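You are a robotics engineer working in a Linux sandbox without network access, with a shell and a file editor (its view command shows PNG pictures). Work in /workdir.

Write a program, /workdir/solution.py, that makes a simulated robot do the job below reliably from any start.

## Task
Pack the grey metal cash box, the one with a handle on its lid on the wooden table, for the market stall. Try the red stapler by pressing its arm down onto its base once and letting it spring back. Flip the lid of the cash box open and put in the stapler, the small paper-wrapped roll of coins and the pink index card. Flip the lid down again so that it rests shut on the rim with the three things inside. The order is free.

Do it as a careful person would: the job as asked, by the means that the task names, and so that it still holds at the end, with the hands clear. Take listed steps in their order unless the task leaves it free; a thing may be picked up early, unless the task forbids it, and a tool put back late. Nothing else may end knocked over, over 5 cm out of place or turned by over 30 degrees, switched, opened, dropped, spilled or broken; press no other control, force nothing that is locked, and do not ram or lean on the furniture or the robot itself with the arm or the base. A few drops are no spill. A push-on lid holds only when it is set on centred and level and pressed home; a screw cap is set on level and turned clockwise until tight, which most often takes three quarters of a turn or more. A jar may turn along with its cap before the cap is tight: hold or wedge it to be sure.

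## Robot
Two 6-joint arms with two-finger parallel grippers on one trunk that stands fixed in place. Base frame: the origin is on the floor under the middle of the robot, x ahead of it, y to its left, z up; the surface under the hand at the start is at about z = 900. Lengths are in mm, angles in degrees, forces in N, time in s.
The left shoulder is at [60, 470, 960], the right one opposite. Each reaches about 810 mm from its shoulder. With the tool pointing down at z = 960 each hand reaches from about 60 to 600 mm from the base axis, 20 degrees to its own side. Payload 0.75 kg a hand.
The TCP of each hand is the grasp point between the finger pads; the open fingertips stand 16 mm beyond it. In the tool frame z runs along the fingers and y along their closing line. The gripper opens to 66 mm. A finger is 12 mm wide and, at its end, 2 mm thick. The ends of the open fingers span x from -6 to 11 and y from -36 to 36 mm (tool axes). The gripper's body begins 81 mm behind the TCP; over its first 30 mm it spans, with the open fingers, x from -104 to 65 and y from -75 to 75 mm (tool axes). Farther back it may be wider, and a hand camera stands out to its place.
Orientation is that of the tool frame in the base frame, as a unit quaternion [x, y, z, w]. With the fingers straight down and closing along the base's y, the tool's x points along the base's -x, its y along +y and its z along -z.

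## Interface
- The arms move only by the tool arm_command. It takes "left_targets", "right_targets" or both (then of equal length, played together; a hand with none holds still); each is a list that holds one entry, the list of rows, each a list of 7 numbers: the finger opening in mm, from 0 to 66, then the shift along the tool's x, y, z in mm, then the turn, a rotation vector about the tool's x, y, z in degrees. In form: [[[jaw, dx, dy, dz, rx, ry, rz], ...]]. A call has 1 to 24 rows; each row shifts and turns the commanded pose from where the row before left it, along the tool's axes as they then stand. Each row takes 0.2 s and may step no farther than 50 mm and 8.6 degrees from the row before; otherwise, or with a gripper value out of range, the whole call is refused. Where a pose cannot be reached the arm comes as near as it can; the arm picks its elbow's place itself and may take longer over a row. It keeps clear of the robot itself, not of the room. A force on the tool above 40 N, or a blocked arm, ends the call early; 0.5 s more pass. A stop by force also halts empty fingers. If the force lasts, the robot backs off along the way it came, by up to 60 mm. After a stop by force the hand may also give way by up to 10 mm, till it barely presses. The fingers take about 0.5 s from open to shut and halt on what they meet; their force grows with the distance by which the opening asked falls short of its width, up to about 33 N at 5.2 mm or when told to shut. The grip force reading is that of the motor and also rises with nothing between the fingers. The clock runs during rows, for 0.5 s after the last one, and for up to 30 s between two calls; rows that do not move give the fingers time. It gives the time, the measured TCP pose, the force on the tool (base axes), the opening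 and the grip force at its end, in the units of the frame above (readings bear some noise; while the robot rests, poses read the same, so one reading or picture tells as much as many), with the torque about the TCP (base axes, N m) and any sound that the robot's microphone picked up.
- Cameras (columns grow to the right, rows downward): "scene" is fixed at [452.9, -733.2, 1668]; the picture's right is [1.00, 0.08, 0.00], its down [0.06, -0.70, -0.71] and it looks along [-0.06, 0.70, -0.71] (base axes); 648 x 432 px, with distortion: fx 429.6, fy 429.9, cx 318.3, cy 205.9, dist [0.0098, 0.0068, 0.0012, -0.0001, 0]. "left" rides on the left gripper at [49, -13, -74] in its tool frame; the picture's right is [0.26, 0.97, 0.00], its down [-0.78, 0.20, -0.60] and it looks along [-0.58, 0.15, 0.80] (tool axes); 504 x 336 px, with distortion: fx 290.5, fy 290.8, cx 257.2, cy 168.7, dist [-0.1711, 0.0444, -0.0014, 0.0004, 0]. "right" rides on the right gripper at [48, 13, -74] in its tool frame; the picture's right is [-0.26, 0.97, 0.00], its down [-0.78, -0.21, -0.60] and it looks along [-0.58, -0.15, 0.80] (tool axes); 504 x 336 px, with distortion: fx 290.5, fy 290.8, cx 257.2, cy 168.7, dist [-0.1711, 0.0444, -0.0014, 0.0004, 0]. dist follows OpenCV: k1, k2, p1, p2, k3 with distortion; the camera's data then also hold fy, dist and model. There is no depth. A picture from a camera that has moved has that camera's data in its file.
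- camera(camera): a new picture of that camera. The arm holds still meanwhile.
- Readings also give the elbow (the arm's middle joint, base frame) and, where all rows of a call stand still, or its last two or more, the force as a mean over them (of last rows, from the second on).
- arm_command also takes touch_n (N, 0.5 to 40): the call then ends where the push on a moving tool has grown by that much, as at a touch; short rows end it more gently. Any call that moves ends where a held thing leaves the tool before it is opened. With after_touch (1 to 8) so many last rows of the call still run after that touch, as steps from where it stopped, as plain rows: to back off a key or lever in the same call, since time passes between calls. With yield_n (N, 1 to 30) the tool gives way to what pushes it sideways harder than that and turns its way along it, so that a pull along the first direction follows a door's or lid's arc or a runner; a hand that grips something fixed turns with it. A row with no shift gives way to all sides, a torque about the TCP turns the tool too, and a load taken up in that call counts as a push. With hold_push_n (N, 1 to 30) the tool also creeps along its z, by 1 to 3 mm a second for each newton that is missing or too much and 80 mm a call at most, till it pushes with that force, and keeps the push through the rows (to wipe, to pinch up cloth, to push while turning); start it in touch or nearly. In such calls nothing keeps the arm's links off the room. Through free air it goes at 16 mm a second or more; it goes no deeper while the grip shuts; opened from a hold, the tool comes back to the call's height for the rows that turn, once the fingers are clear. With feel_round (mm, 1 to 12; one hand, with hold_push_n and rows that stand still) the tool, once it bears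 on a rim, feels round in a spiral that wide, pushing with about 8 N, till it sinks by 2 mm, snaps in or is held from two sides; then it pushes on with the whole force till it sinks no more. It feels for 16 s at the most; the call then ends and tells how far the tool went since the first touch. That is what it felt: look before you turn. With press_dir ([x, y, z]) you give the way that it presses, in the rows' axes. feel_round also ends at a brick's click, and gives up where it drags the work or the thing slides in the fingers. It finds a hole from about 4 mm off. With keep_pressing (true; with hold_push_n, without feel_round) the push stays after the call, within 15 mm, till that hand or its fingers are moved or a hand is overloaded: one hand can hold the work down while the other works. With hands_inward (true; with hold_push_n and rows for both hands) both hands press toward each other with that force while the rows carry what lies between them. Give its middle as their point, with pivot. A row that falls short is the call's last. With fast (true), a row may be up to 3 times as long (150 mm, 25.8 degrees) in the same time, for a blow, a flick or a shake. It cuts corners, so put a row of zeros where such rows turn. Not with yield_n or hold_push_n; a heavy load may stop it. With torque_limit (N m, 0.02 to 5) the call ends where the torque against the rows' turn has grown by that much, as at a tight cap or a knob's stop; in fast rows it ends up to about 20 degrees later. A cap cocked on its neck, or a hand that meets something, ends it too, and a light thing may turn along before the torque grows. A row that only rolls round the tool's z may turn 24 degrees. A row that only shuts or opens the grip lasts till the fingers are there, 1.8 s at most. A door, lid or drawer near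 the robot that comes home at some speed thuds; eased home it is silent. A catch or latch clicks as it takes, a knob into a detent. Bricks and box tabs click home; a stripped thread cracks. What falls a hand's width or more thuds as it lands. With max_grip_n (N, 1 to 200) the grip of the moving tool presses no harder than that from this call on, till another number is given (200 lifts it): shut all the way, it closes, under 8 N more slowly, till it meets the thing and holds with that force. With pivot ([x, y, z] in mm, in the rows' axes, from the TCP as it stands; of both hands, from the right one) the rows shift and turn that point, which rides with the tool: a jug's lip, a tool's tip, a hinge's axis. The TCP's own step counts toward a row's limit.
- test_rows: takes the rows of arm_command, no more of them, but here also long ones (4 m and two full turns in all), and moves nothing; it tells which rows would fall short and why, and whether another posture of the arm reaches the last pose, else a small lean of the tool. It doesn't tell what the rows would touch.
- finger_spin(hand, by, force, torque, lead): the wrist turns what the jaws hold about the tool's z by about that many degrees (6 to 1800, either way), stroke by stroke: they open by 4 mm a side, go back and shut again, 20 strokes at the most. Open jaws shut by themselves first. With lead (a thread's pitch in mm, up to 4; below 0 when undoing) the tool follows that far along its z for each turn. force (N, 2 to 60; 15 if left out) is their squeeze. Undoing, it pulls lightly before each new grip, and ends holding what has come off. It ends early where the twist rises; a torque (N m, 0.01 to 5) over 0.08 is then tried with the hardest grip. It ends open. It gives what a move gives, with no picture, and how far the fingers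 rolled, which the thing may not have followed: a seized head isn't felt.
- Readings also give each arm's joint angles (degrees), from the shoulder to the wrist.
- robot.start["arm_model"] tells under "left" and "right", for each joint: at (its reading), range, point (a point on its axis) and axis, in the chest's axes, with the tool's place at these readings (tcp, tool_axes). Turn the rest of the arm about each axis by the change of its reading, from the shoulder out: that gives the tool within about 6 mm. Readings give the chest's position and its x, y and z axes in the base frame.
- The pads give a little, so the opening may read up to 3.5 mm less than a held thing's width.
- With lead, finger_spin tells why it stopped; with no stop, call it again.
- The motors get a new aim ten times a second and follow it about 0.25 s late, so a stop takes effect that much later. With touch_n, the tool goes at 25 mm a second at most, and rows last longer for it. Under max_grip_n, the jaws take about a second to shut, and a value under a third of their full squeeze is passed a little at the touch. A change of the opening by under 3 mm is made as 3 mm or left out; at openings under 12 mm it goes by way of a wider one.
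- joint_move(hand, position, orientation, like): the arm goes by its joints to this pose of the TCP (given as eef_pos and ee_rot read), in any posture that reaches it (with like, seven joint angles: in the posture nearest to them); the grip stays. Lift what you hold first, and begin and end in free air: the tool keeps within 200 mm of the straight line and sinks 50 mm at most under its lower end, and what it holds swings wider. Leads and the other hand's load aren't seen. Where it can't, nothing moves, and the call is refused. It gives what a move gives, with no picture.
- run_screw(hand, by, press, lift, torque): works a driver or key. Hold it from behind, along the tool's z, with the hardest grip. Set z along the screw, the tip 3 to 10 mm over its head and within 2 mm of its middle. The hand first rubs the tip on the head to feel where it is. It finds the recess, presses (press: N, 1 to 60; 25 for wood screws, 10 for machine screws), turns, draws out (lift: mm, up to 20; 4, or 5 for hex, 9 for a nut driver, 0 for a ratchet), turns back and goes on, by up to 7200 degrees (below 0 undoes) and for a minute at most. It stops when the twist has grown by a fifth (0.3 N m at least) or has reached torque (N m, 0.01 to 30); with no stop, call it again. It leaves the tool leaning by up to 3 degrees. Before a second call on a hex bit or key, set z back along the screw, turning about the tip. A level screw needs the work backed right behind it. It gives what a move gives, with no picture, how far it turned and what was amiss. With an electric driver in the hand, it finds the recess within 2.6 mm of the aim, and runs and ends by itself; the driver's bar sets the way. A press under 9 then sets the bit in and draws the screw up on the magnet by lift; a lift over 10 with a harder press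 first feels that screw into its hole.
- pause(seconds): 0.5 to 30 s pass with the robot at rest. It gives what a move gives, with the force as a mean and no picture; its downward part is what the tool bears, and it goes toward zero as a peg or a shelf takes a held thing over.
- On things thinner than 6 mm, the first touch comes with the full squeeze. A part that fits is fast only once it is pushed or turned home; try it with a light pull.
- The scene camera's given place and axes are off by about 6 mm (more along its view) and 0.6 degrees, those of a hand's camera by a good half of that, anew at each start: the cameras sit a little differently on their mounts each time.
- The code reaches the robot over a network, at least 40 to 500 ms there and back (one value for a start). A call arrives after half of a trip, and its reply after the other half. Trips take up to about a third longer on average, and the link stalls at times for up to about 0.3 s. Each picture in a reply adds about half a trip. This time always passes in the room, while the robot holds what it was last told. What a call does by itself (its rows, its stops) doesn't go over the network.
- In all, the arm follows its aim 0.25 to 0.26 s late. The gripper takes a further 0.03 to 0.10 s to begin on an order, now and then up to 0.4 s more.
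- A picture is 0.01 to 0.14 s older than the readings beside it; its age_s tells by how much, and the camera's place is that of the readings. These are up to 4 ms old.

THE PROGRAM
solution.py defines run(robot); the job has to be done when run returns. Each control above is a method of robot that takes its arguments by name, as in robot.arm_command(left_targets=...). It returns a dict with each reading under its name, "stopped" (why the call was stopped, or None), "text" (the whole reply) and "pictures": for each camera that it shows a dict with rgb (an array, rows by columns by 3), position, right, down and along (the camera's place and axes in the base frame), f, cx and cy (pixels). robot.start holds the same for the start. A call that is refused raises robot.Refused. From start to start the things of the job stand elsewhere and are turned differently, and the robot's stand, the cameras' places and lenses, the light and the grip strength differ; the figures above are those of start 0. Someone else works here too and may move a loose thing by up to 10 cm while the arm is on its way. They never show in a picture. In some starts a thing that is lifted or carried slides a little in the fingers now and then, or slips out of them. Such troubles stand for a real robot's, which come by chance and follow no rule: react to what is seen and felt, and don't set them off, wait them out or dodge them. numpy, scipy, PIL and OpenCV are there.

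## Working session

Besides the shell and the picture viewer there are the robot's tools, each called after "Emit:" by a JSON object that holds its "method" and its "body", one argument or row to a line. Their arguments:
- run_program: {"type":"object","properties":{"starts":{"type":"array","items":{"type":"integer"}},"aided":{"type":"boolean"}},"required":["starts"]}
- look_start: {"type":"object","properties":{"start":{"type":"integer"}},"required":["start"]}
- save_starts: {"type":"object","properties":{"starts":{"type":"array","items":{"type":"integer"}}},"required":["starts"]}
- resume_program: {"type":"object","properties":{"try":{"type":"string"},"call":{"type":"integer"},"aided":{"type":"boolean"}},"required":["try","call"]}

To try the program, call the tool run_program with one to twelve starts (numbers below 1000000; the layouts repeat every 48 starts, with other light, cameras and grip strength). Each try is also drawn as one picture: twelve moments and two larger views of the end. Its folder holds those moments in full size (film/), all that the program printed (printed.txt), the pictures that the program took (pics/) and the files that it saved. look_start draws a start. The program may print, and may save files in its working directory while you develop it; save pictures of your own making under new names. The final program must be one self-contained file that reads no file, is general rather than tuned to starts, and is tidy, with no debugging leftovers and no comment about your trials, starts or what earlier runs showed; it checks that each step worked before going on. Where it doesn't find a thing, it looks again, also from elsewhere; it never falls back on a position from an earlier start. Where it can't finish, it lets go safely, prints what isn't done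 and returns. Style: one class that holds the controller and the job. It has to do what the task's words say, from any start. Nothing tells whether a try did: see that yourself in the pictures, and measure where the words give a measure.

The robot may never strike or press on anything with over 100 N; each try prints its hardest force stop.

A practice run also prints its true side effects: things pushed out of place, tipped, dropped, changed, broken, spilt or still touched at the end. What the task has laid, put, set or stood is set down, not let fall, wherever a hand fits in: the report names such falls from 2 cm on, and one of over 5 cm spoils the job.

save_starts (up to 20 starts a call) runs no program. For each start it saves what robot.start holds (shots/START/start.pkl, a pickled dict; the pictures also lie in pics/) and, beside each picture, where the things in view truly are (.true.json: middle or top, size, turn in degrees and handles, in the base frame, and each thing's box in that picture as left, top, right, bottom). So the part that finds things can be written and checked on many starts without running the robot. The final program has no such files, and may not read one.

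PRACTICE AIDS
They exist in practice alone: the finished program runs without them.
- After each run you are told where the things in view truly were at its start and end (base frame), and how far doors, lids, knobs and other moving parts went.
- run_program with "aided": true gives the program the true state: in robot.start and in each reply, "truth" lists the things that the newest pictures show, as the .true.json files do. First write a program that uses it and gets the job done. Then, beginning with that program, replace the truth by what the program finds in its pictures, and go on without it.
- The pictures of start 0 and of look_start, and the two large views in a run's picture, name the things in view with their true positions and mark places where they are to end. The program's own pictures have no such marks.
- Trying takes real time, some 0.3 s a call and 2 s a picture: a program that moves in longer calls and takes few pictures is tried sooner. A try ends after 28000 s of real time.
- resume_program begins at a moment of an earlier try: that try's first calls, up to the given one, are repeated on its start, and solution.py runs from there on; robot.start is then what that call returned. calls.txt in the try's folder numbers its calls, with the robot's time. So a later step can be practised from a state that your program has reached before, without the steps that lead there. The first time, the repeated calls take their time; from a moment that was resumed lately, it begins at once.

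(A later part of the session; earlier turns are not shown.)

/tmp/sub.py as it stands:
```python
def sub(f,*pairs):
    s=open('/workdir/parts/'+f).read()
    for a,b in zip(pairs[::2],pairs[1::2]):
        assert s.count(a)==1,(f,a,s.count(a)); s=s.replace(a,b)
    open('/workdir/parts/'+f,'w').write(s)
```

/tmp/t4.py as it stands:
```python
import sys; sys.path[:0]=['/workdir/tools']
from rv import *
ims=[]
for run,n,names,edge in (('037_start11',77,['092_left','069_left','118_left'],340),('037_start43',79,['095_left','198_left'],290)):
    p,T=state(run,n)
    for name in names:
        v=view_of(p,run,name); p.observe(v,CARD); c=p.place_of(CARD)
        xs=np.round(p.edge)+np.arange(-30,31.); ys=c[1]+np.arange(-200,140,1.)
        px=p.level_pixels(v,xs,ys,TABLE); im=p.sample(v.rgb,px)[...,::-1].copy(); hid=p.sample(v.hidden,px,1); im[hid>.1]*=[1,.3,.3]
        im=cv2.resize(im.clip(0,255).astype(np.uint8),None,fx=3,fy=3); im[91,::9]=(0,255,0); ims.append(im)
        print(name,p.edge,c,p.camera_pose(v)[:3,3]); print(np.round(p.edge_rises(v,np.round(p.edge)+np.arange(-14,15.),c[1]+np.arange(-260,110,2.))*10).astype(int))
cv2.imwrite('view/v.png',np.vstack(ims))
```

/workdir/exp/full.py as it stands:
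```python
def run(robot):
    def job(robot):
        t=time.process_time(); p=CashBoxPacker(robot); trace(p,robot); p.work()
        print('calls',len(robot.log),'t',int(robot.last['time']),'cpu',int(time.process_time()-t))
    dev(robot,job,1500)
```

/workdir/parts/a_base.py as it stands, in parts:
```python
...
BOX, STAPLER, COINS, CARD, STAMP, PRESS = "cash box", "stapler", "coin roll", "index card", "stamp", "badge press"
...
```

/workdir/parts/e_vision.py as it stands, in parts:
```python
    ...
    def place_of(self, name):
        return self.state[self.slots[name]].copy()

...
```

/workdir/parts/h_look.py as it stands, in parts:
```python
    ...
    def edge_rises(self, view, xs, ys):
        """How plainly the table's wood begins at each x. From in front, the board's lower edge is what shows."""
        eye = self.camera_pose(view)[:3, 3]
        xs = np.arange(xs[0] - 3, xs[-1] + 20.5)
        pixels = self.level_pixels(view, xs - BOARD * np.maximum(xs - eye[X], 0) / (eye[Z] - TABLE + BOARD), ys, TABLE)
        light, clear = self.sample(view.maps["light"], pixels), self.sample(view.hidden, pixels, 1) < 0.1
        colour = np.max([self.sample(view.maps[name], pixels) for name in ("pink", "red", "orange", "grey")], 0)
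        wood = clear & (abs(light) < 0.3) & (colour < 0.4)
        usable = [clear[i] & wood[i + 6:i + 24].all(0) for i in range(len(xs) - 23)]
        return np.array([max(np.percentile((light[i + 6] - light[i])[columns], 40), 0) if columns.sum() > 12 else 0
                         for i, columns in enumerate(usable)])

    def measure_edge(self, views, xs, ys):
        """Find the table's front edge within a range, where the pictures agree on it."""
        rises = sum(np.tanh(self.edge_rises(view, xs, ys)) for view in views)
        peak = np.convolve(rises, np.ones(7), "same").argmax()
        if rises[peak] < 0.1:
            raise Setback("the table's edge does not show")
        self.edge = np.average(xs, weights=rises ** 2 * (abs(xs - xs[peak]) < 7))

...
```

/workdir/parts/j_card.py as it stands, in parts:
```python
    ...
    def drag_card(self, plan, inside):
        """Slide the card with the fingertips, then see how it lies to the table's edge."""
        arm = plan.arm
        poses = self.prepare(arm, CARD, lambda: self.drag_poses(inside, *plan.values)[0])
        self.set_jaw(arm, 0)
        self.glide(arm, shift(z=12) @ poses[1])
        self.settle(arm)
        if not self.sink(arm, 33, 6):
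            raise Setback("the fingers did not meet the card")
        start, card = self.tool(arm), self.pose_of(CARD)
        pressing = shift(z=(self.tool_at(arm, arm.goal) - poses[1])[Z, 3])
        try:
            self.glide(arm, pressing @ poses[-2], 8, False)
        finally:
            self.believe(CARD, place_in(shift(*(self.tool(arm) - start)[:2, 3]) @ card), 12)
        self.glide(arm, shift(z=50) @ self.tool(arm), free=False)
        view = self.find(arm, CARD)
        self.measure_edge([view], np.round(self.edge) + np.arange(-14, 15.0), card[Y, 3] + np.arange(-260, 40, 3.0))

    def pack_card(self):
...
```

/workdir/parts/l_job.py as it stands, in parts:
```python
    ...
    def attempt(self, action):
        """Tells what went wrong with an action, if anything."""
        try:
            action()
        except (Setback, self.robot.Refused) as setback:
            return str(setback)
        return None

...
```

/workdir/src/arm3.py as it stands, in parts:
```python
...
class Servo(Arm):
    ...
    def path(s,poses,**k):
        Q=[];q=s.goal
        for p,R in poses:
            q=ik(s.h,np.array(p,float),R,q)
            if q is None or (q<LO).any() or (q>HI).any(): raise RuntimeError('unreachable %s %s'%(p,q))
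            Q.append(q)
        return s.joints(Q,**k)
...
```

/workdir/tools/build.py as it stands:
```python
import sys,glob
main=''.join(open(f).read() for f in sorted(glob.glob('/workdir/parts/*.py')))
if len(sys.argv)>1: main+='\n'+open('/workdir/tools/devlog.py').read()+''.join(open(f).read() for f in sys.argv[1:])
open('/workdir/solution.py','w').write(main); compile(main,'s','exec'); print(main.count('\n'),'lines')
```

View /workdir/view/v.png

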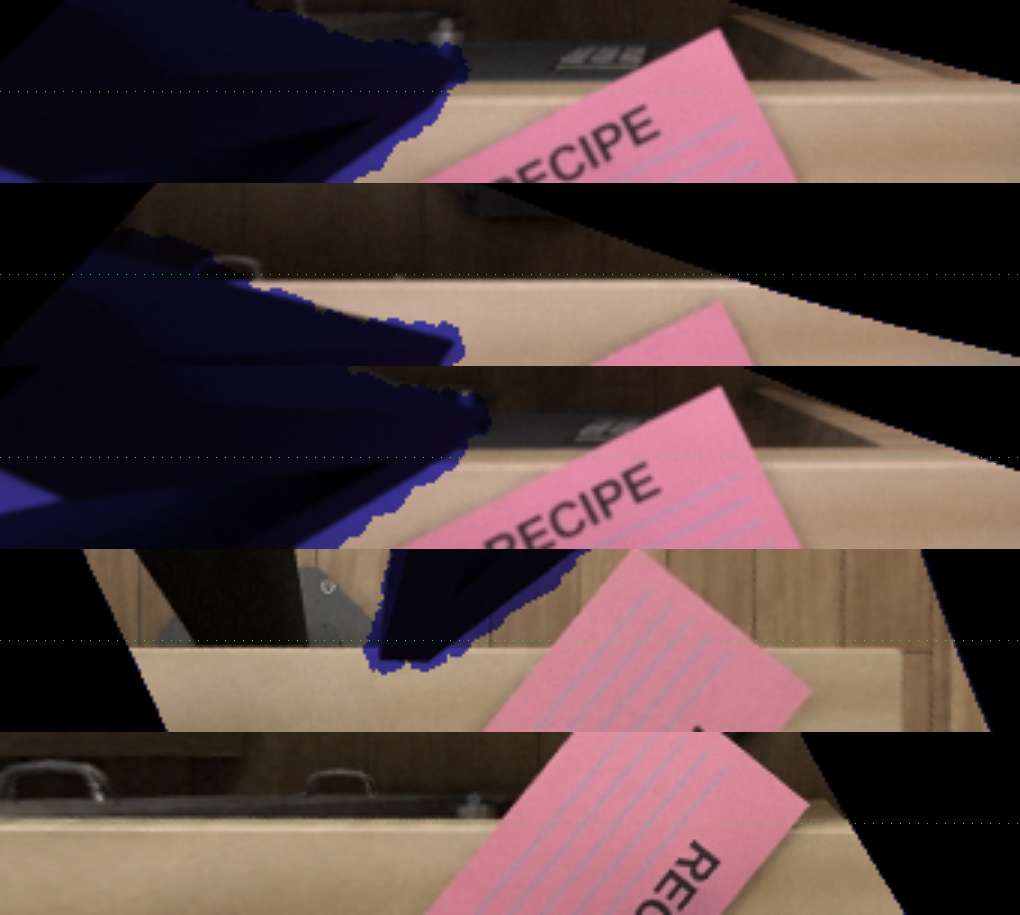

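```bash
cd /workdir; python3 - <<'EOF'
import sys; sys.path[:0]=['/workdir/tools']
from sub import sub
sub('h_look.py','wood = clear & (abs(light) < 0.3) & (colour < 0.4)','wood = clear & (light > -0.3) & (light < 0.6) & (colour < 0.4)')
sub('j_card.py','''        self.measure_edge([view], np.round(self.edge) + np.arange(-14, 15.0), card[Y, 3] + np.arange(-260, 40, 3.0))
''','''        xs, ys = np.round(self.edge) + np.arange(-10, 11.0), np.arange(self.place_of(CARD)[Y] - 200, self.left_end, 2.0)
        self.attempt(partial(self.measure_edge, [view], xs, ys))
''')
EOF
python3 /tmp/t4.py | cut -c1-100; cat tools/t_sur.py | head -30; OMP_NUM_THREADS=1 timeout 500 python3 tools/t_sur.py 2>&1 | cut -c1-200 | tail -14
```

```text
092_left 332.9411113693564 [374.5 184.  117.4] [ 300.8  206.7 1074.3]
[0 0 0 0 0 0 0 0 0 0 0 3 5 6 7 8 6 4 3 2 1 1 0 0 0 0 0 0 0]
069_left 332.9411113693564 [403.7 219.4 116.9] [ 335.1  236.9 1078.5]
[ 0  0  0  0  0  0  0  0  0  0  0  0  0 14 17 17 17 17 13  4  0  0  0  0  0  0  0  0  0]
118_left 332.9411113693564 [371.5 180.9 116.8] [ 303.6  211.3 1074. ]
[0 0 0 0 0 0 0 0 0 0 0 1 7 7 8 9 8 5 3 1 1 0 0 0 0 0 0 0 0]
095_left 284.54545228221986 [326.9 223.7 140.8] [ 360.1  136.7 1074.7]
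[0 0 0 0 0 0 0 0 0 0 0 0 0 1 4 5 4 4 4 3 0 0 0 0 0 0 0 0 0]
198_left 284.54545228221986 [303.9 217.7 140.9] [ 272.1  288.  1071.8]
[0 0 0 0 0 0 0 0 0 0 0 6 6 6 7 6 6 2 0 0 0 0 0 0 0 0 0 0 0]
from vis import *
for s in S13:
    p,allv=load(f'013_start{s}'); T=truth(s); views=[allv[i] for i in(0,1,2,4,5,6)]; out='%2d'%s
    p.picture=lambda n:views[0]; p.scan=lambda:views[1:]; p.plan_look=lambda *a:0; p.look=lambda *a:allv[7]
    try: p.survey()
    except Setback as e: out+=' '+str(e)[:12]
    e1=p.edge-edge_of(s)-err(p.place_of(CARD),T,CARD)[0]
    print(out,'edge %.1f'%e1,'|',' | '.join(fmt(err(p.place_of(n),T,n,360 if n in(BOX,STAPLER) else 180)) for n in (CARD,STAPLER,COINS,BOX,STAMP)),p.things[STAMP].found)
 0 the front of edge 0.1 |   0.1   5.5  -0.1 |   2.3   5.4   0.6 |   3.7   4.0  -0.9 |   4.1   4.7   0.4 |   4.7   9.5   4.0 True
 7 edge -1.2 |  -3.4  -4.1  -0.3 |  -4.8  -1.9   0.0 |  -5.6  -3.6   0.0 |  -5.6  -1.9  -0.5 | -17.7  -1.1 -30.4 True
39 edge 1.6 |  -2.8  -3.4  -0.0 |  -2.8  -3.9   0.7 |  -1.1  -2.1  -0.4 |  -1.8  -3.1   0.5 |  27.9  42.8 -23.4 True
12 the front of edge -0.0 |  -8.7  -3.4   0.7 |  -7.4  -3.7  -0.2 |  -2.8  -2.6   0.4 |  -5.1   0.7 -179.4 |   2.2  -3.6  16.2 True
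36 edge -3.0 |   4.3  -7.5  -0.7 |   2.5  -6.4  -0.2 |   1.5  -8.4  -1.6 |   1.0  -6.4  -0.3 |   7.0 -13.7  -1.0 True
38 edge 0.4 |  -4.6  -2.5   0.1 |  -3.5  -3.6   0.7 |  -2.0  -5.1  -1.0 |  -4.1   0.3   0.1 |  -7.8  -7.0 -13.0 True
25 edge -1.3 |  -2.9  -3.7   0.3 |  -2.3  -3.9   0.1 |  -3.7  -5.2   1.4 |  -1.3  -4.5   0.4 | -12.3  -9.1  -7.1 True
18 the front of edge -3.7 |   5.5  -5.6  -0.7 |   6.0  -4.7  -0.5 |   1.4  -6.3   0.6 |   3.3  -6.2 180.0 |   7.1  -8.0  -3.9 True
44 the front of edge -1.4 |  -0.3   0.1   0.6 |  -0.2  -1.1  -0.7 |  -0.7  -0.6   1.7 |   0.9   0.2   0.3 |   1.0   0.9 -17.9 True
22 the front of edge 1.8 |  -3.7  -3.9   0.1 |  -3.1  -2.8   0.6 |  -3.0  -0.2   0.1 |  -4.6  -2.1 179.8 |  -0.3   8.6  14.4 True
17 edge -1.9 |   0.3  -3.8  -0.5 |  -0.7  -4.0  -1.1 |  -0.7  -1.0  -3.1 |  -0.6  -4.1  -0.4 |   2.4  -1.5  14.1 True
35 edge -0.8 |  -3.0   2.7   0.4 |  -3.2   2.9  -0.4 |  -1.4   0.7  -0.1 |  -2.7   3.1   0.0 |   0.3   1.4  18.4 True
```

```bash
cd /workdir; sed -i 's/dev(robot,job,1500)/dev(robot,job,2400)/' exp/full.py; python3 tools/build.py exp/full.py
```

```text
1951 lines
```

Emit:
{"method": "run_program", "body": {
  "starts": [11,43,7,15],
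  "aided": true
}}

```text
start 11: the program ran to its end; ended at 471 s after 253 calls; force stops 0; side effects: none; picture: runs/038_start11/film.png
truly, at the start (base frame, mm): stapler arm middle [395.0, -25.0, 941.0], turned to -0.0 degrees (shut 0.0, open 9.0); cash box lid middle [545.0, -167.0, 976.0], turned to -0.0 degrees (shut 0.0, open 105.0); stapler middle [395.0, -26.0, 916.0], turned 96.0 degrees; cash box middle [547.0, -167.0, 926.0], turned -86.0 degrees; coin roll middle [354.0, -207.0, 912.0], turned -99.0 degrees; index card middle [409.0, 217.0, 901.0], turned 117.0 degrees; rubber stamp middle [400.0, -430.0, 939.0], turned 90.0 degrees; postal scale tare button middle [384.0, -715.0, 919.0], slid to -0.0 (shut 0.0, open 2.0); postal scale middle [470.0, -660.0, 909.0], turned -90.0 degrees; microwave door middle [56.0, -758.0, 1001.0], turned to 0.0 degrees (shut 0.0, open 100.0)
truly, at the end (base frame, mm): stapler arm middle [543.0, -211.0, 947.0], turned to -0.0 degrees (shut 0.0, open 9.0); cash box lid middle [539.0, -173.0, 976.0], turned to -0.0 degrees (shut 0.0, open 105.0); stapler middle [542.0, -212.0, 922.0], turned 46.0 degrees; cash box middle [542.0, -174.0, 926.0], turned -95.0 degrees; index card middle [575.0, -163.0, 905.0], turned 80.0 degrees; rubber stamp middle [400.0, -430.0, 939.0], turned 90.0 degrees; postal scale tare button middle [384.0, -715.0, 919.0], slid to -0.0 (shut 0.0, open 2.0); postal scale middle [470.0, -660.0, 909.0], turned -90.0 degrees; microwave door middle [56.0, -758.0, 1001.0], turned to 0.0 degrees (shut 0.0, open 100.0)
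truly, parts that move: stapler arm turns from 0 (shut) to 9 (open) degrees: -0 at the start, -0 to 9 on the way, -0 at the end; cash box lid turns from 0 (shut) to 105 (open) degrees: -0 at the start, -0 to 105 on the way, -0 at the end; postal scale tare button slides from 0 (shut) to 2 (open) mm: -0 at the start, -0 to -0 on the way, -0 at the end; microwave door turns from 0 (shut) to 100 (open) degrees: 0 at the start, 0 to 0 on the way, 0 at the end; badge press ram slides from 0 (shut) to 75 (open) mm: -0 at the start, -0 to -0 on the way, -0 at the end; badge press hand lever turns from 0 (shut) to 85 (open) degrees: -0 at the start, -0 to -0 on the way, -0 at the end; binding punch punch lever turns from 0 (shut) to 70 (open) degrees: -0 at the start, -0 to -0 on the way, -0 at the end; safe one key slides from 0 (shut) to 2 (open) mm: -0 at the start, -0 to -0 on the way, -0 at the end
Could not yet put the coin roll in: the coin roll does not show where it was.
Could not yet put the coin roll in: the coin roll has been moved.
Could not yet put the coin roll in: the coin roll has met something on its way down.
calls 254 t 471 cpu 49

start 43: the program ran to its end; ended at 358 s after 175 calls; force stops 0; side effects: record card on the floor; record card was dropped, not set down; index card was let fall 92 cm into its place; picture: runs/038_start43/film.png
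truly, at the start (base frame, mm): stapler arm middle [358.0, 65.0, 941.0], turned to -0.0 degrees (shut 0.0, open 9.0); cash box lid middle [525.0, -130.0, 976.0], turned to -0.0 degrees (shut 0.0, open 105.0); stapler middle [358.0, 64.0, 916.0], turned 100.0 degrees; cash box middle [527.0, -130.0, 926.0], turned -94.0 degrees; coin roll middle [328.0, -144.0, 912.0], turned -51.0 degrees; index card middle [355.0, 237.0, 901.0], turned -39.0 degrees; rubber stamp middle [350.0, -377.0, 939.0], turned 90.0 degrees; postal scale middle [420.0, -710.0, 909.0], turned -90.0 degrees; postal scale tare button middle [334.0, -765.0, 919.0], slid to -0.0 (shut 0.0, open 2.0)
truly, at the end (base frame, mm): stapler arm middle [358.0, 66.0, 941.0], turned to -0.0 degrees (shut 0.0, open 9.0); cash box lid middle [530.0, -208.0, 976.0], turned to -0.0 degrees (shut 0.0, open 105.0); stapler middle [358.0, 65.0, 916.0], turned 101.0 degrees; cash box middle [532.0, -208.0, 926.0], turned -94.0 degrees; coin roll middle [328.0, -144.0, 912.0], turned -51.0 degrees; rubber stamp middle [350.0, -377.0, 939.0], turned 90.0 degrees; badge press ram middle [705.0, -307.0, 1046.0], slid to -0.0 (shut 0.0, open 75.0)
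truly, parts that move: stapler arm turns from 0 (shut) to 9 (open) degrees: -0 at the start, -0 to 9 on the way, -0 at the end; cash box lid turns from 0 (shut) to 105 (open) degrees: -0 at the start, -0 to -0 on the way, -0 at the end; postal scale tare button slides from 0 (shut) to 2 (open) mm: -0 at the start, -0 to -0 on the way, -0 at the end; badge press ram slides from 0 (shut) to 75 (open) mm: -0 at the start, -0 to -0 on the way, -0 at the end; badge press hand lever turns from 0 (shut) to 85 (open) degrees: -0 at the start, -0 to -0 on the way, -0 at the end; safe three key slides from 0 (shut) to 2 (open) mm: -0 at the start, -0 to -0 on the way, -0 at the end; safe two key slides from 0 (shut) to 2 (open) mm: -0 at the start, -0 to -0 on the way, -0 at the end; safe one key slides from 0 (shut) to 2 (open) mm: -0 at the start, -0 to -0 on the way, -0 at the end
Could not yet open the lid: the lid did not come up.
Could not yet put the index card in: the index card has met something on its way down.
Could not yet put the index card in: the index card is nowhere to be seen.
Could not yet put the index card in: the index card is nowhere to be seen.
enough setbacks

start 7: the program ran to its end; ended at 403 s after 202 calls; force stops 0; side effects: none; picture: runs/038_start7/film.png
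truly, at the start (base frame, mm): stapler arm middle [422.0, -53.0, 941.0], turned to -0.0 degrees (shut 0.0, open 9.0); cash box lid middle [620.0, -121.0, 976.0], turned to -0.0 degrees (shut 0.0, open 105.0); stapler middle [422.0, -54.0, 916.0], turned 89.0 degrees; cash box middle [620.0, -119.0, 926.0], turned -3.0 degrees; coin roll middle [384.0, -240.0, 912.0], turned 168.0 degrees; index card middle [395.0, 235.0, 901.0], turned -39.0 degrees; rubber stamp middle [400.0, -430.0, 939.0], turned 90.0 degrees; postal scale tare button middle [384.0, -715.0, 919.0], slid to -0.0 (shut 0.0, open 2.0); postal scale middle [470.0, -660.0, 909.0], turned -90.0 degrees; microwave door middle [56.0, -758.0, 1001.0], turned to 0.0 degrees (shut 0.0, open 100.0)
truly, at the end (base frame, mm): stapler arm middle [562.0, -138.0, 947.0], turned to -0.0 degrees (shut 0.0, open 9.0); cash box lid middle [610.0, -130.0, 976.0], turned to -0.0 degrees (shut 0.0, open 105.0); stapler middle [561.0, -139.0, 922.0], turned 49.0 degrees; cash box middle [609.0, -128.0, 926.0], turned 4.0 degrees; index card middle [599.0, -118.0, 905.0], turned -25.0 degrees; rubber stamp middle [400.0, -430.0, 939.0], turned 90.0 degrees; postal scale tare button middle [384.0, -715.0, 919.0], slid to -0.0 (shut 0.0, open 2.0); postal scale middle [470.0, -660.0, 909.0], turned -90.0 degrees; microwave door middle [56.0, -758.0, 1001.0], turned to 0.0 degrees (shut 0.0, open 100.0)
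truly, parts that move: stapler arm turns from 0 (shut) to 9 (open) degrees: -0 at the start, -0 to 9 on the way, -0 at the end; cash box lid turns from 0 (shut) to 105 (open) degrees: -0 at the start, -0 to 105 on the way, -0 at the end; postal scale tare button slides from 0 (shut) to 2 (open) mm: -0 at the start, -0 to -0 on the way, -0 at the end; microwave door turns from 0 (shut) to 100 (open) degrees: 0 at the start, 0 to 0 on the way, 0 at the end; binding punch punch lever turns from 0 (shut) to 70 (open) degrees: -0 at the start, -0 to -0 on the way, -0 at the end; badge press ram slides from 0 (shut) to 75 (open) mm: -0 at the start, -0 to -0 on the way, -0 at the end
calls 203 t 402 cpu 37

start 15: the program ran to its end; ended at 513 s after 273 calls; force stops 0; side effects: cash box was pushed out of place; cash box lid is still touched; record card does not stay where it was left; stapler does not stay where it was left; picture: runs/038_start15/film.png
truly, at the start (base frame, mm): stapler arm middle [408.0, 57.0, 941.0], turned to -0.0 degrees (shut 0.0, open 9.0); cash box lid middle [497.0, -247.0, 976.0], turned to -0.0 degrees (shut 0.0, open 105.0); stapler middle [409.0, 58.0, 916.0], turned -154.0 degrees; cash box middle [499.0, -247.0, 926.0], turned -88.0 degrees; coin roll middle [357.0, -110.0, 912.0], turned -44.0 degrees; index card middle [353.0, 213.0, 901.0], turned 164.0 degrees; rubber stamp middle [350.0, -384.0, 939.0], turned 90.0 degrees; postal scale middle [420.0, -710.0, 909.0], turned -90.0 degrees; postal scale tare button middle [334.0, -765.0, 919.0], slid to -0.0 (shut 0.0, open 2.0); badge press ram middle [705.0, -314.0, 1046.0], slid to -0.0 (shut 0.0, open 75.0)
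truly, at the end (base frame, mm): stapler arm middle [521.0, -231.0, 981.0], turned to -0.0 degrees (shut 0.0, open 9.0); cash box lid middle [522.0, -244.0, 1022.0], turned to 9.1 degrees (shut 0.0, open 105.0); stapler middle [521.0, -222.0, 958.0], turned -114.0 degrees; cash box middle [520.0, -224.0, 962.0], turned -90.0 degrees; index card middle [548.0, -213.0, 943.0], turned 99.0 degrees; rubber stamp middle [350.0, -384.0, 939.0], turned 90.0 degrees; badge press ram middle [705.0, -314.0, 1046.0], slid to -0.0 (shut 0.0, open 75.0); badge press middle [750.0, -314.0, 995.0], turned -90.0 degrees; badge press hand lever middle [791.0, -344.0, 1213.0], turned to -0.0 degrees (shut 0.0, open 85.0)
truly, parts that move: stapler arm turns from 0 (shut) to 9 (open) degrees: -0 at the start, -0 to 9 on the way, -0 at the end; cash box lid turns from 0 (shut) to 105 (open) degrees: -0 at the start, -0 to 105 on the way, 9.1 at the end; postal scale tare button slides from 0 (shut) to 2 (open) mm: -0 at the start, -0 to -0 on the way, -0 at the end; badge press ram slides from 0 (shut) to 75 (open) mm: -0 at the start, -0 to -0 on the way, -0 at the end; badge press hand lever turns from 0 (shut) to 85 (open) degrees: -0 at the start, -0 to -0 on the way, -0 at the end; binding punch punch lever turns from 0 (shut) to 70 (open) degrees: -0 at the start, -0 to -0 on the way, -0 at the end; safe two key slides from 0 (shut) to 2 (open) mm: -0 at the start, -0 to -0 on the way, -0 at the end; safe three key slides from 0 (shut) to 2 (open) mm: -0 at the start, -0 to -0 on the way, -0 at the end
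Could not yet try the stapler: the stapler's arm did not go down onto its base.
Could not yet try the stapler: the stapler has been moved.
Could not yet open the lid: the lid did not come up.
Could not yet shut the lid: stopped in row 15 (right hand): the arm was blocked (hand on something outside); the commanded pose is now the measured one.
enough setbacks
```

```bash
cd /workdir; cp solution.py /tmp/sol_038.py; cp -r parts /tmp/parts_v3; grep -v set_jaw runs/038_start43/trace.txt | awk '/>> open_lid/{f=1} f' | head -100 | cut -c1-160
```

```text
36 >> open_lid t=65 cpu=8 real=181
37 travel l [ 298  469 1157] e [-1 -1 -1] F [11  0  8] el91 w 14.1   
38 travel r [ 369  -48 1124] e [-2  1  0] F [ -7 -14  -6] el76 w 66.0   
39   see r cash box True  cash[-6.7 -2.5  0.1] lid 0.0
41 travel r [395 -99 995] e [ 0  1 -1] F [2 1 4] el94 w 66.0   
43   see r None False  cash[-6.3 -2.4  0. ] lid 0.0
44 glide r [ 422 -101  958] e [ 1  0 -1] F [ -8 -12   2] el94 w 66.0  cash[532,-208,927,-94,0]  
48 glide r [ 440 -103  956] e [ 0  0 -2] F [ -8 -12   3] el93 w 66.0   
49    seam_shows True true lid -0.0
50 flick r [ 462 -105 1036] e [0 0 0] F [0 2 6] el84 w 66.0   
51    gap_darkness 0.52646714 true lid -0.0
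52 glide r [ 425 -104  989] e [-2 -2 -2] F [2 0 5] el93 w 66.0   
52 << SETBACK open_lid the lid did not come up
52 >> recover t=106 cpu=17 real=278
53 glide r [ 386  -98 1002] e [-2 -2 -1] F [ 8 16 -5] el94 w 66.0   
53 >> inspect t=108 cpu=17 real=283
54 travel r [ 401 -210 1228] e [-1 -1 -3] F [ 1  4 -5] el84 w 66.0   
55   see r cash box True  cash[-3.  66.1 -0.1] lid 0.0
55    lid_shows_shut False true lid -0.0
55 >> pack index card t=112 cpu=18 real=298
55 >> drag_card   t=112 cpu=20 real=300
57 travel r [ 299 -471 1158] e [-1 -1  0] F [12  1  9] el90 w 66.0   
59 travel l [319 244 997] e [ 2 -1  1] F [2 0 8] el98 w 66.0   
60   see l index card True  cash[-3.  66.1 -0.1] inde[-5.2 -2.7 -0.2] lid 105.0
61 travel l [365 235 965] e [ 1  2 -1] F [1 0 5] el98 w 66.0   
64   see l index card True  cash[-3.  66.1 -0.1] inde[-4.7 -2.8 -0.1] lid 105.0
66 glide l [364 232 930] e [ 0 -1  1] F [ 3 -1  7] el102 w 0.0   
72 sink l [365 232 917] e [ 0 -1  6] F [ 4 -2 22] el104 w 0.0   
73 glide l [338 216 917] e [4 0 6] F [13 -8  6] el107 w 0.0  inde[330,221,901,-40,0]  
74 glide l [337 217 964] e [-1  1 -3] F [ 0  0 -8] el101 w 0.0  inde[329,221,901,-40,0]  
76 travel l [287 230 993] e [-2  0 -2] F [10 -7 -2] el102 w 66.0   
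77   see l index card True  cash[-3.  66.1 -0.1] inde[-5.5 -2.3  0.3] lid 105.0
77   edge 283.2, card inside 40.4 true 39.0
77 >> drag_card   t=153 cpu=21 real=405
78 travel l [290 231 996] e [ 0  1 -1] F [-10   9  -6] el101 w 66.0   
79   see l index card True  cash[-3.  66.1 -0.1] inde[-5.6 -2.4  0.3] lid 105.0
80 travel l [337 217 966] e [0 0 0] F [-11   8  -2] el101 w 66.0   
81   see l index card True  cash[-3.  66.1 -0.1] inde[-5.2 -2.3  0.3] lid 105.0
83 glide l [339 219 929] e [1 1 0] F [ 1 -2  7] el105 w 0.0   
90 sink l [340 218 917] e [2 1 9] F [ 0  0 29] el106 w 0.0   
91 glide l [319 216 917] e [7 0 9] F [14 -8  8] el110 w 0.0  inde[310,219,901,-40,0]  
92 glide l [320 217 968] e [1 1 0] F [ 0  0 -9] el105 w 0.0  inde[308,219,901,-40,0]  
94 travel l [269 227 998] e [ 1 -2  3] F [ 4 -5 -4] el105 w 66.0   
95   see l index card True  cash[-3.  66.1 -0.1] inde[-5.4 -2.3  0. ] lid 105.0
95   edge 281.9, card inside 20.7 true 18.0
95 >> take  index card  t=179 cpu=23 real=472
96 travel l [ 299  472 1156] e [-1  1 -1] F [-10  -1 -12] el91 w 66.0   
98 travel r [249 172 994] e [-2  1 -1] F [ -1 -14   5] el77 w 66.0   
99   see r index card True  cash[-3.2 65.9 -0.1] inde[-7.6 -2.7 -0.1] lid 105.0
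100 travel r [224 161 929] e [-2  1 -1] F [ 2 15 -7] el83 w 66.0   
103   see r index card True  cash[-3.5 65.6 -0.2] inde[-8.6 -1.5 -0.5] lid 105.0
105 glide r [246 182 920] e [ 1 -1 -2] F [ -4 -16   4] el75 w 55.9   
107 glide r [260 201 915] e [-1  0  0] F [ -5 -19   5] el68 w 55.9   
109 glide r [ 264  201 1006] e [3 0 1] F [ 1  4 -8] el63 w 1.4  inde[313,220,996,-41,15]  
109 >> put   t=213 cpu=24 real=558
110 travel r [ 512 -121 1032] e [-3  1  3] F [ 8 10 -1] el70 w 1.4  inde[545,-144,1007,-98,41]  
111   see r None False  cash[-3.5 65.6 -0.2] lid 105.0
112 glide r [ 518 -120  997] e [ 3  2 23] F [ 3  9 21] el76 w 6.1  cash[532,-208,926,-94,0] inde[558,-145,989,-99,8]  
116  glide r [ 519 -120  993] e [ 4  2 23] F [-3  1 32] el76 w 7.5  inde[559,-146,989,-99,5]  
116 sink r [ 519 -120  993] e [ 4  2 23] F [-3  1 32] el76 w 7.5   
116 << SETBACK put the index card has met something on its way down
116 << SETBACK pack the index card has met something on its way down
116 >> recover t=225 cpu=25 real=603
116 >> put   t=225 cpu=25 real=603
117 travel r [262 200 948] e [  0  -1 -36] F [ -3 -19   4] el66 w 1.2  stap[358,65,916,101,0] inde[317,207,941,-63,15]  
118   see r None False  cash[-3.5 65.6 -0.2] lid 105.0
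119 glide r [259 196 903] e [ -2  -6 -26] F [-2 -8 12] el69 w 2.6  inde[315,204,902,-63,2]  
123  glide r [260 203 908] e [ -1   1 -19] F [-2 -9  8] el67 w 1.5  inde[316,212,905,-61,4]  
124  glide r [260 203 907] e [ -2   2 -17] F [-1 -3  6] el67 w 1.5  inde[316,213,904,-61,3]  
125  glide r [260 204 905] e [ -2   2 -16] F [ 0 -4  7] el67 w 1.7  inde[316,213,903,-61,2]  
127  glide r [260 204 904] e [ -2   3 -11] F [ 1 -1  8] el67 w 1.7  inde[316,214,902,-61,1]  
130  glide r [260 205 903] e [-2  3 -3] F [ -3 -16  15] el67 w 1.9  inde[316,214,902,-61,2]  
131  glide r [260 205 903] e [-1  4  0] F [-2 -6 14] el67 w 1.9  inde[316,215,902,-61,3]  
133  glide r [260 206 903] e [-2  4  6] F [-2 -9 16] el67 w 1.9  inde[316,215,903,-61,3]  
133 sink r [260 206 903] e [-2  4  6] F [-2 -9 16] el67 w 1.9   
135 glide r [224 159 883] e [-1 -3 -7] F [ 3 20 -9] el83 w 12.8  inde[416,269,1,-149,0]  
137 glide r [199 127 889] e [ 1 -3 -6] F [ 2 17 -9] el93 w 28.7   
137 >> inspect t=262 cpu=27 real=720
139 travel r [ 457 -222 1213] e [ 0 -1 -8] F [ 2  2 -8] el74 w 65.8   
140   see r cash box True  cash[-3.7 63.4 -3.6] lid 105.0
140    lid_shows_shut False true lid -0.0
140 >> pack index card t=270 cpu=29 real=743
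140 >> take  index card  t=270 cpu=32 real=747
141 travel r [286 155 960] e [  0  -2 -31] F [1 1 4] el83 w 65.8   
142   see r index card False  cash[-3.7 63.4 -3.6] inde[-115.5  -47.4  -70.5] lid 105.0
143 travel r [ 251   89 1051] e [  0  -4 -10] F [ 4 17 -4] el93 w 65.8   
144   see r index card False  cash[-3.5 63.2 -3.6] inde[-115.5  -47.4  -70.5] lid 105.0
144 >> rediscover index card t=283 cpu=34 real=781
146 travel r [ 301 -468 1159] e [0 2 1] F [ 4  0 -6] el90 w 65.8   
147 travel l [ 251  471 1240] e [0 0 0] F [ 3  2 -6] el87 w 66.0   
148   see l None False  cash[-3.6 62.8 -3.8] lid 105.0
149 travel l [ 409  298 1241] e [1 2 1] F [-8  6 -9] el86 w 66.0   
150   see l None False  cash[-3.7 63.  -3.8] lid 105.0
152 travel l [ 299  470 1156] e [-1 -1 -2] F [-1 -1  3] el91 w 66.0   
153 travel r [ 303 -396 1247] e [-1  0  2] F [ 2 -3 -4] el84 w 65.8   
154   see r None False  cash[-3.7 63.  -3.8] lid 105.0
155 travel r [ 262 -286 1300] e [-1  1 -1] F [ 8 -3 12] el89 w 65.8   
156   see r None False  cash[-4.7 62.6 -3.8] lid 105.0
157 travel r [ 333 -288 1307] e [10  1 -9] F [ -8  -5 -11] el78 w 65.8   
158   see r None False  cash[-5.8 50.  -3.2] lid 105.0
```

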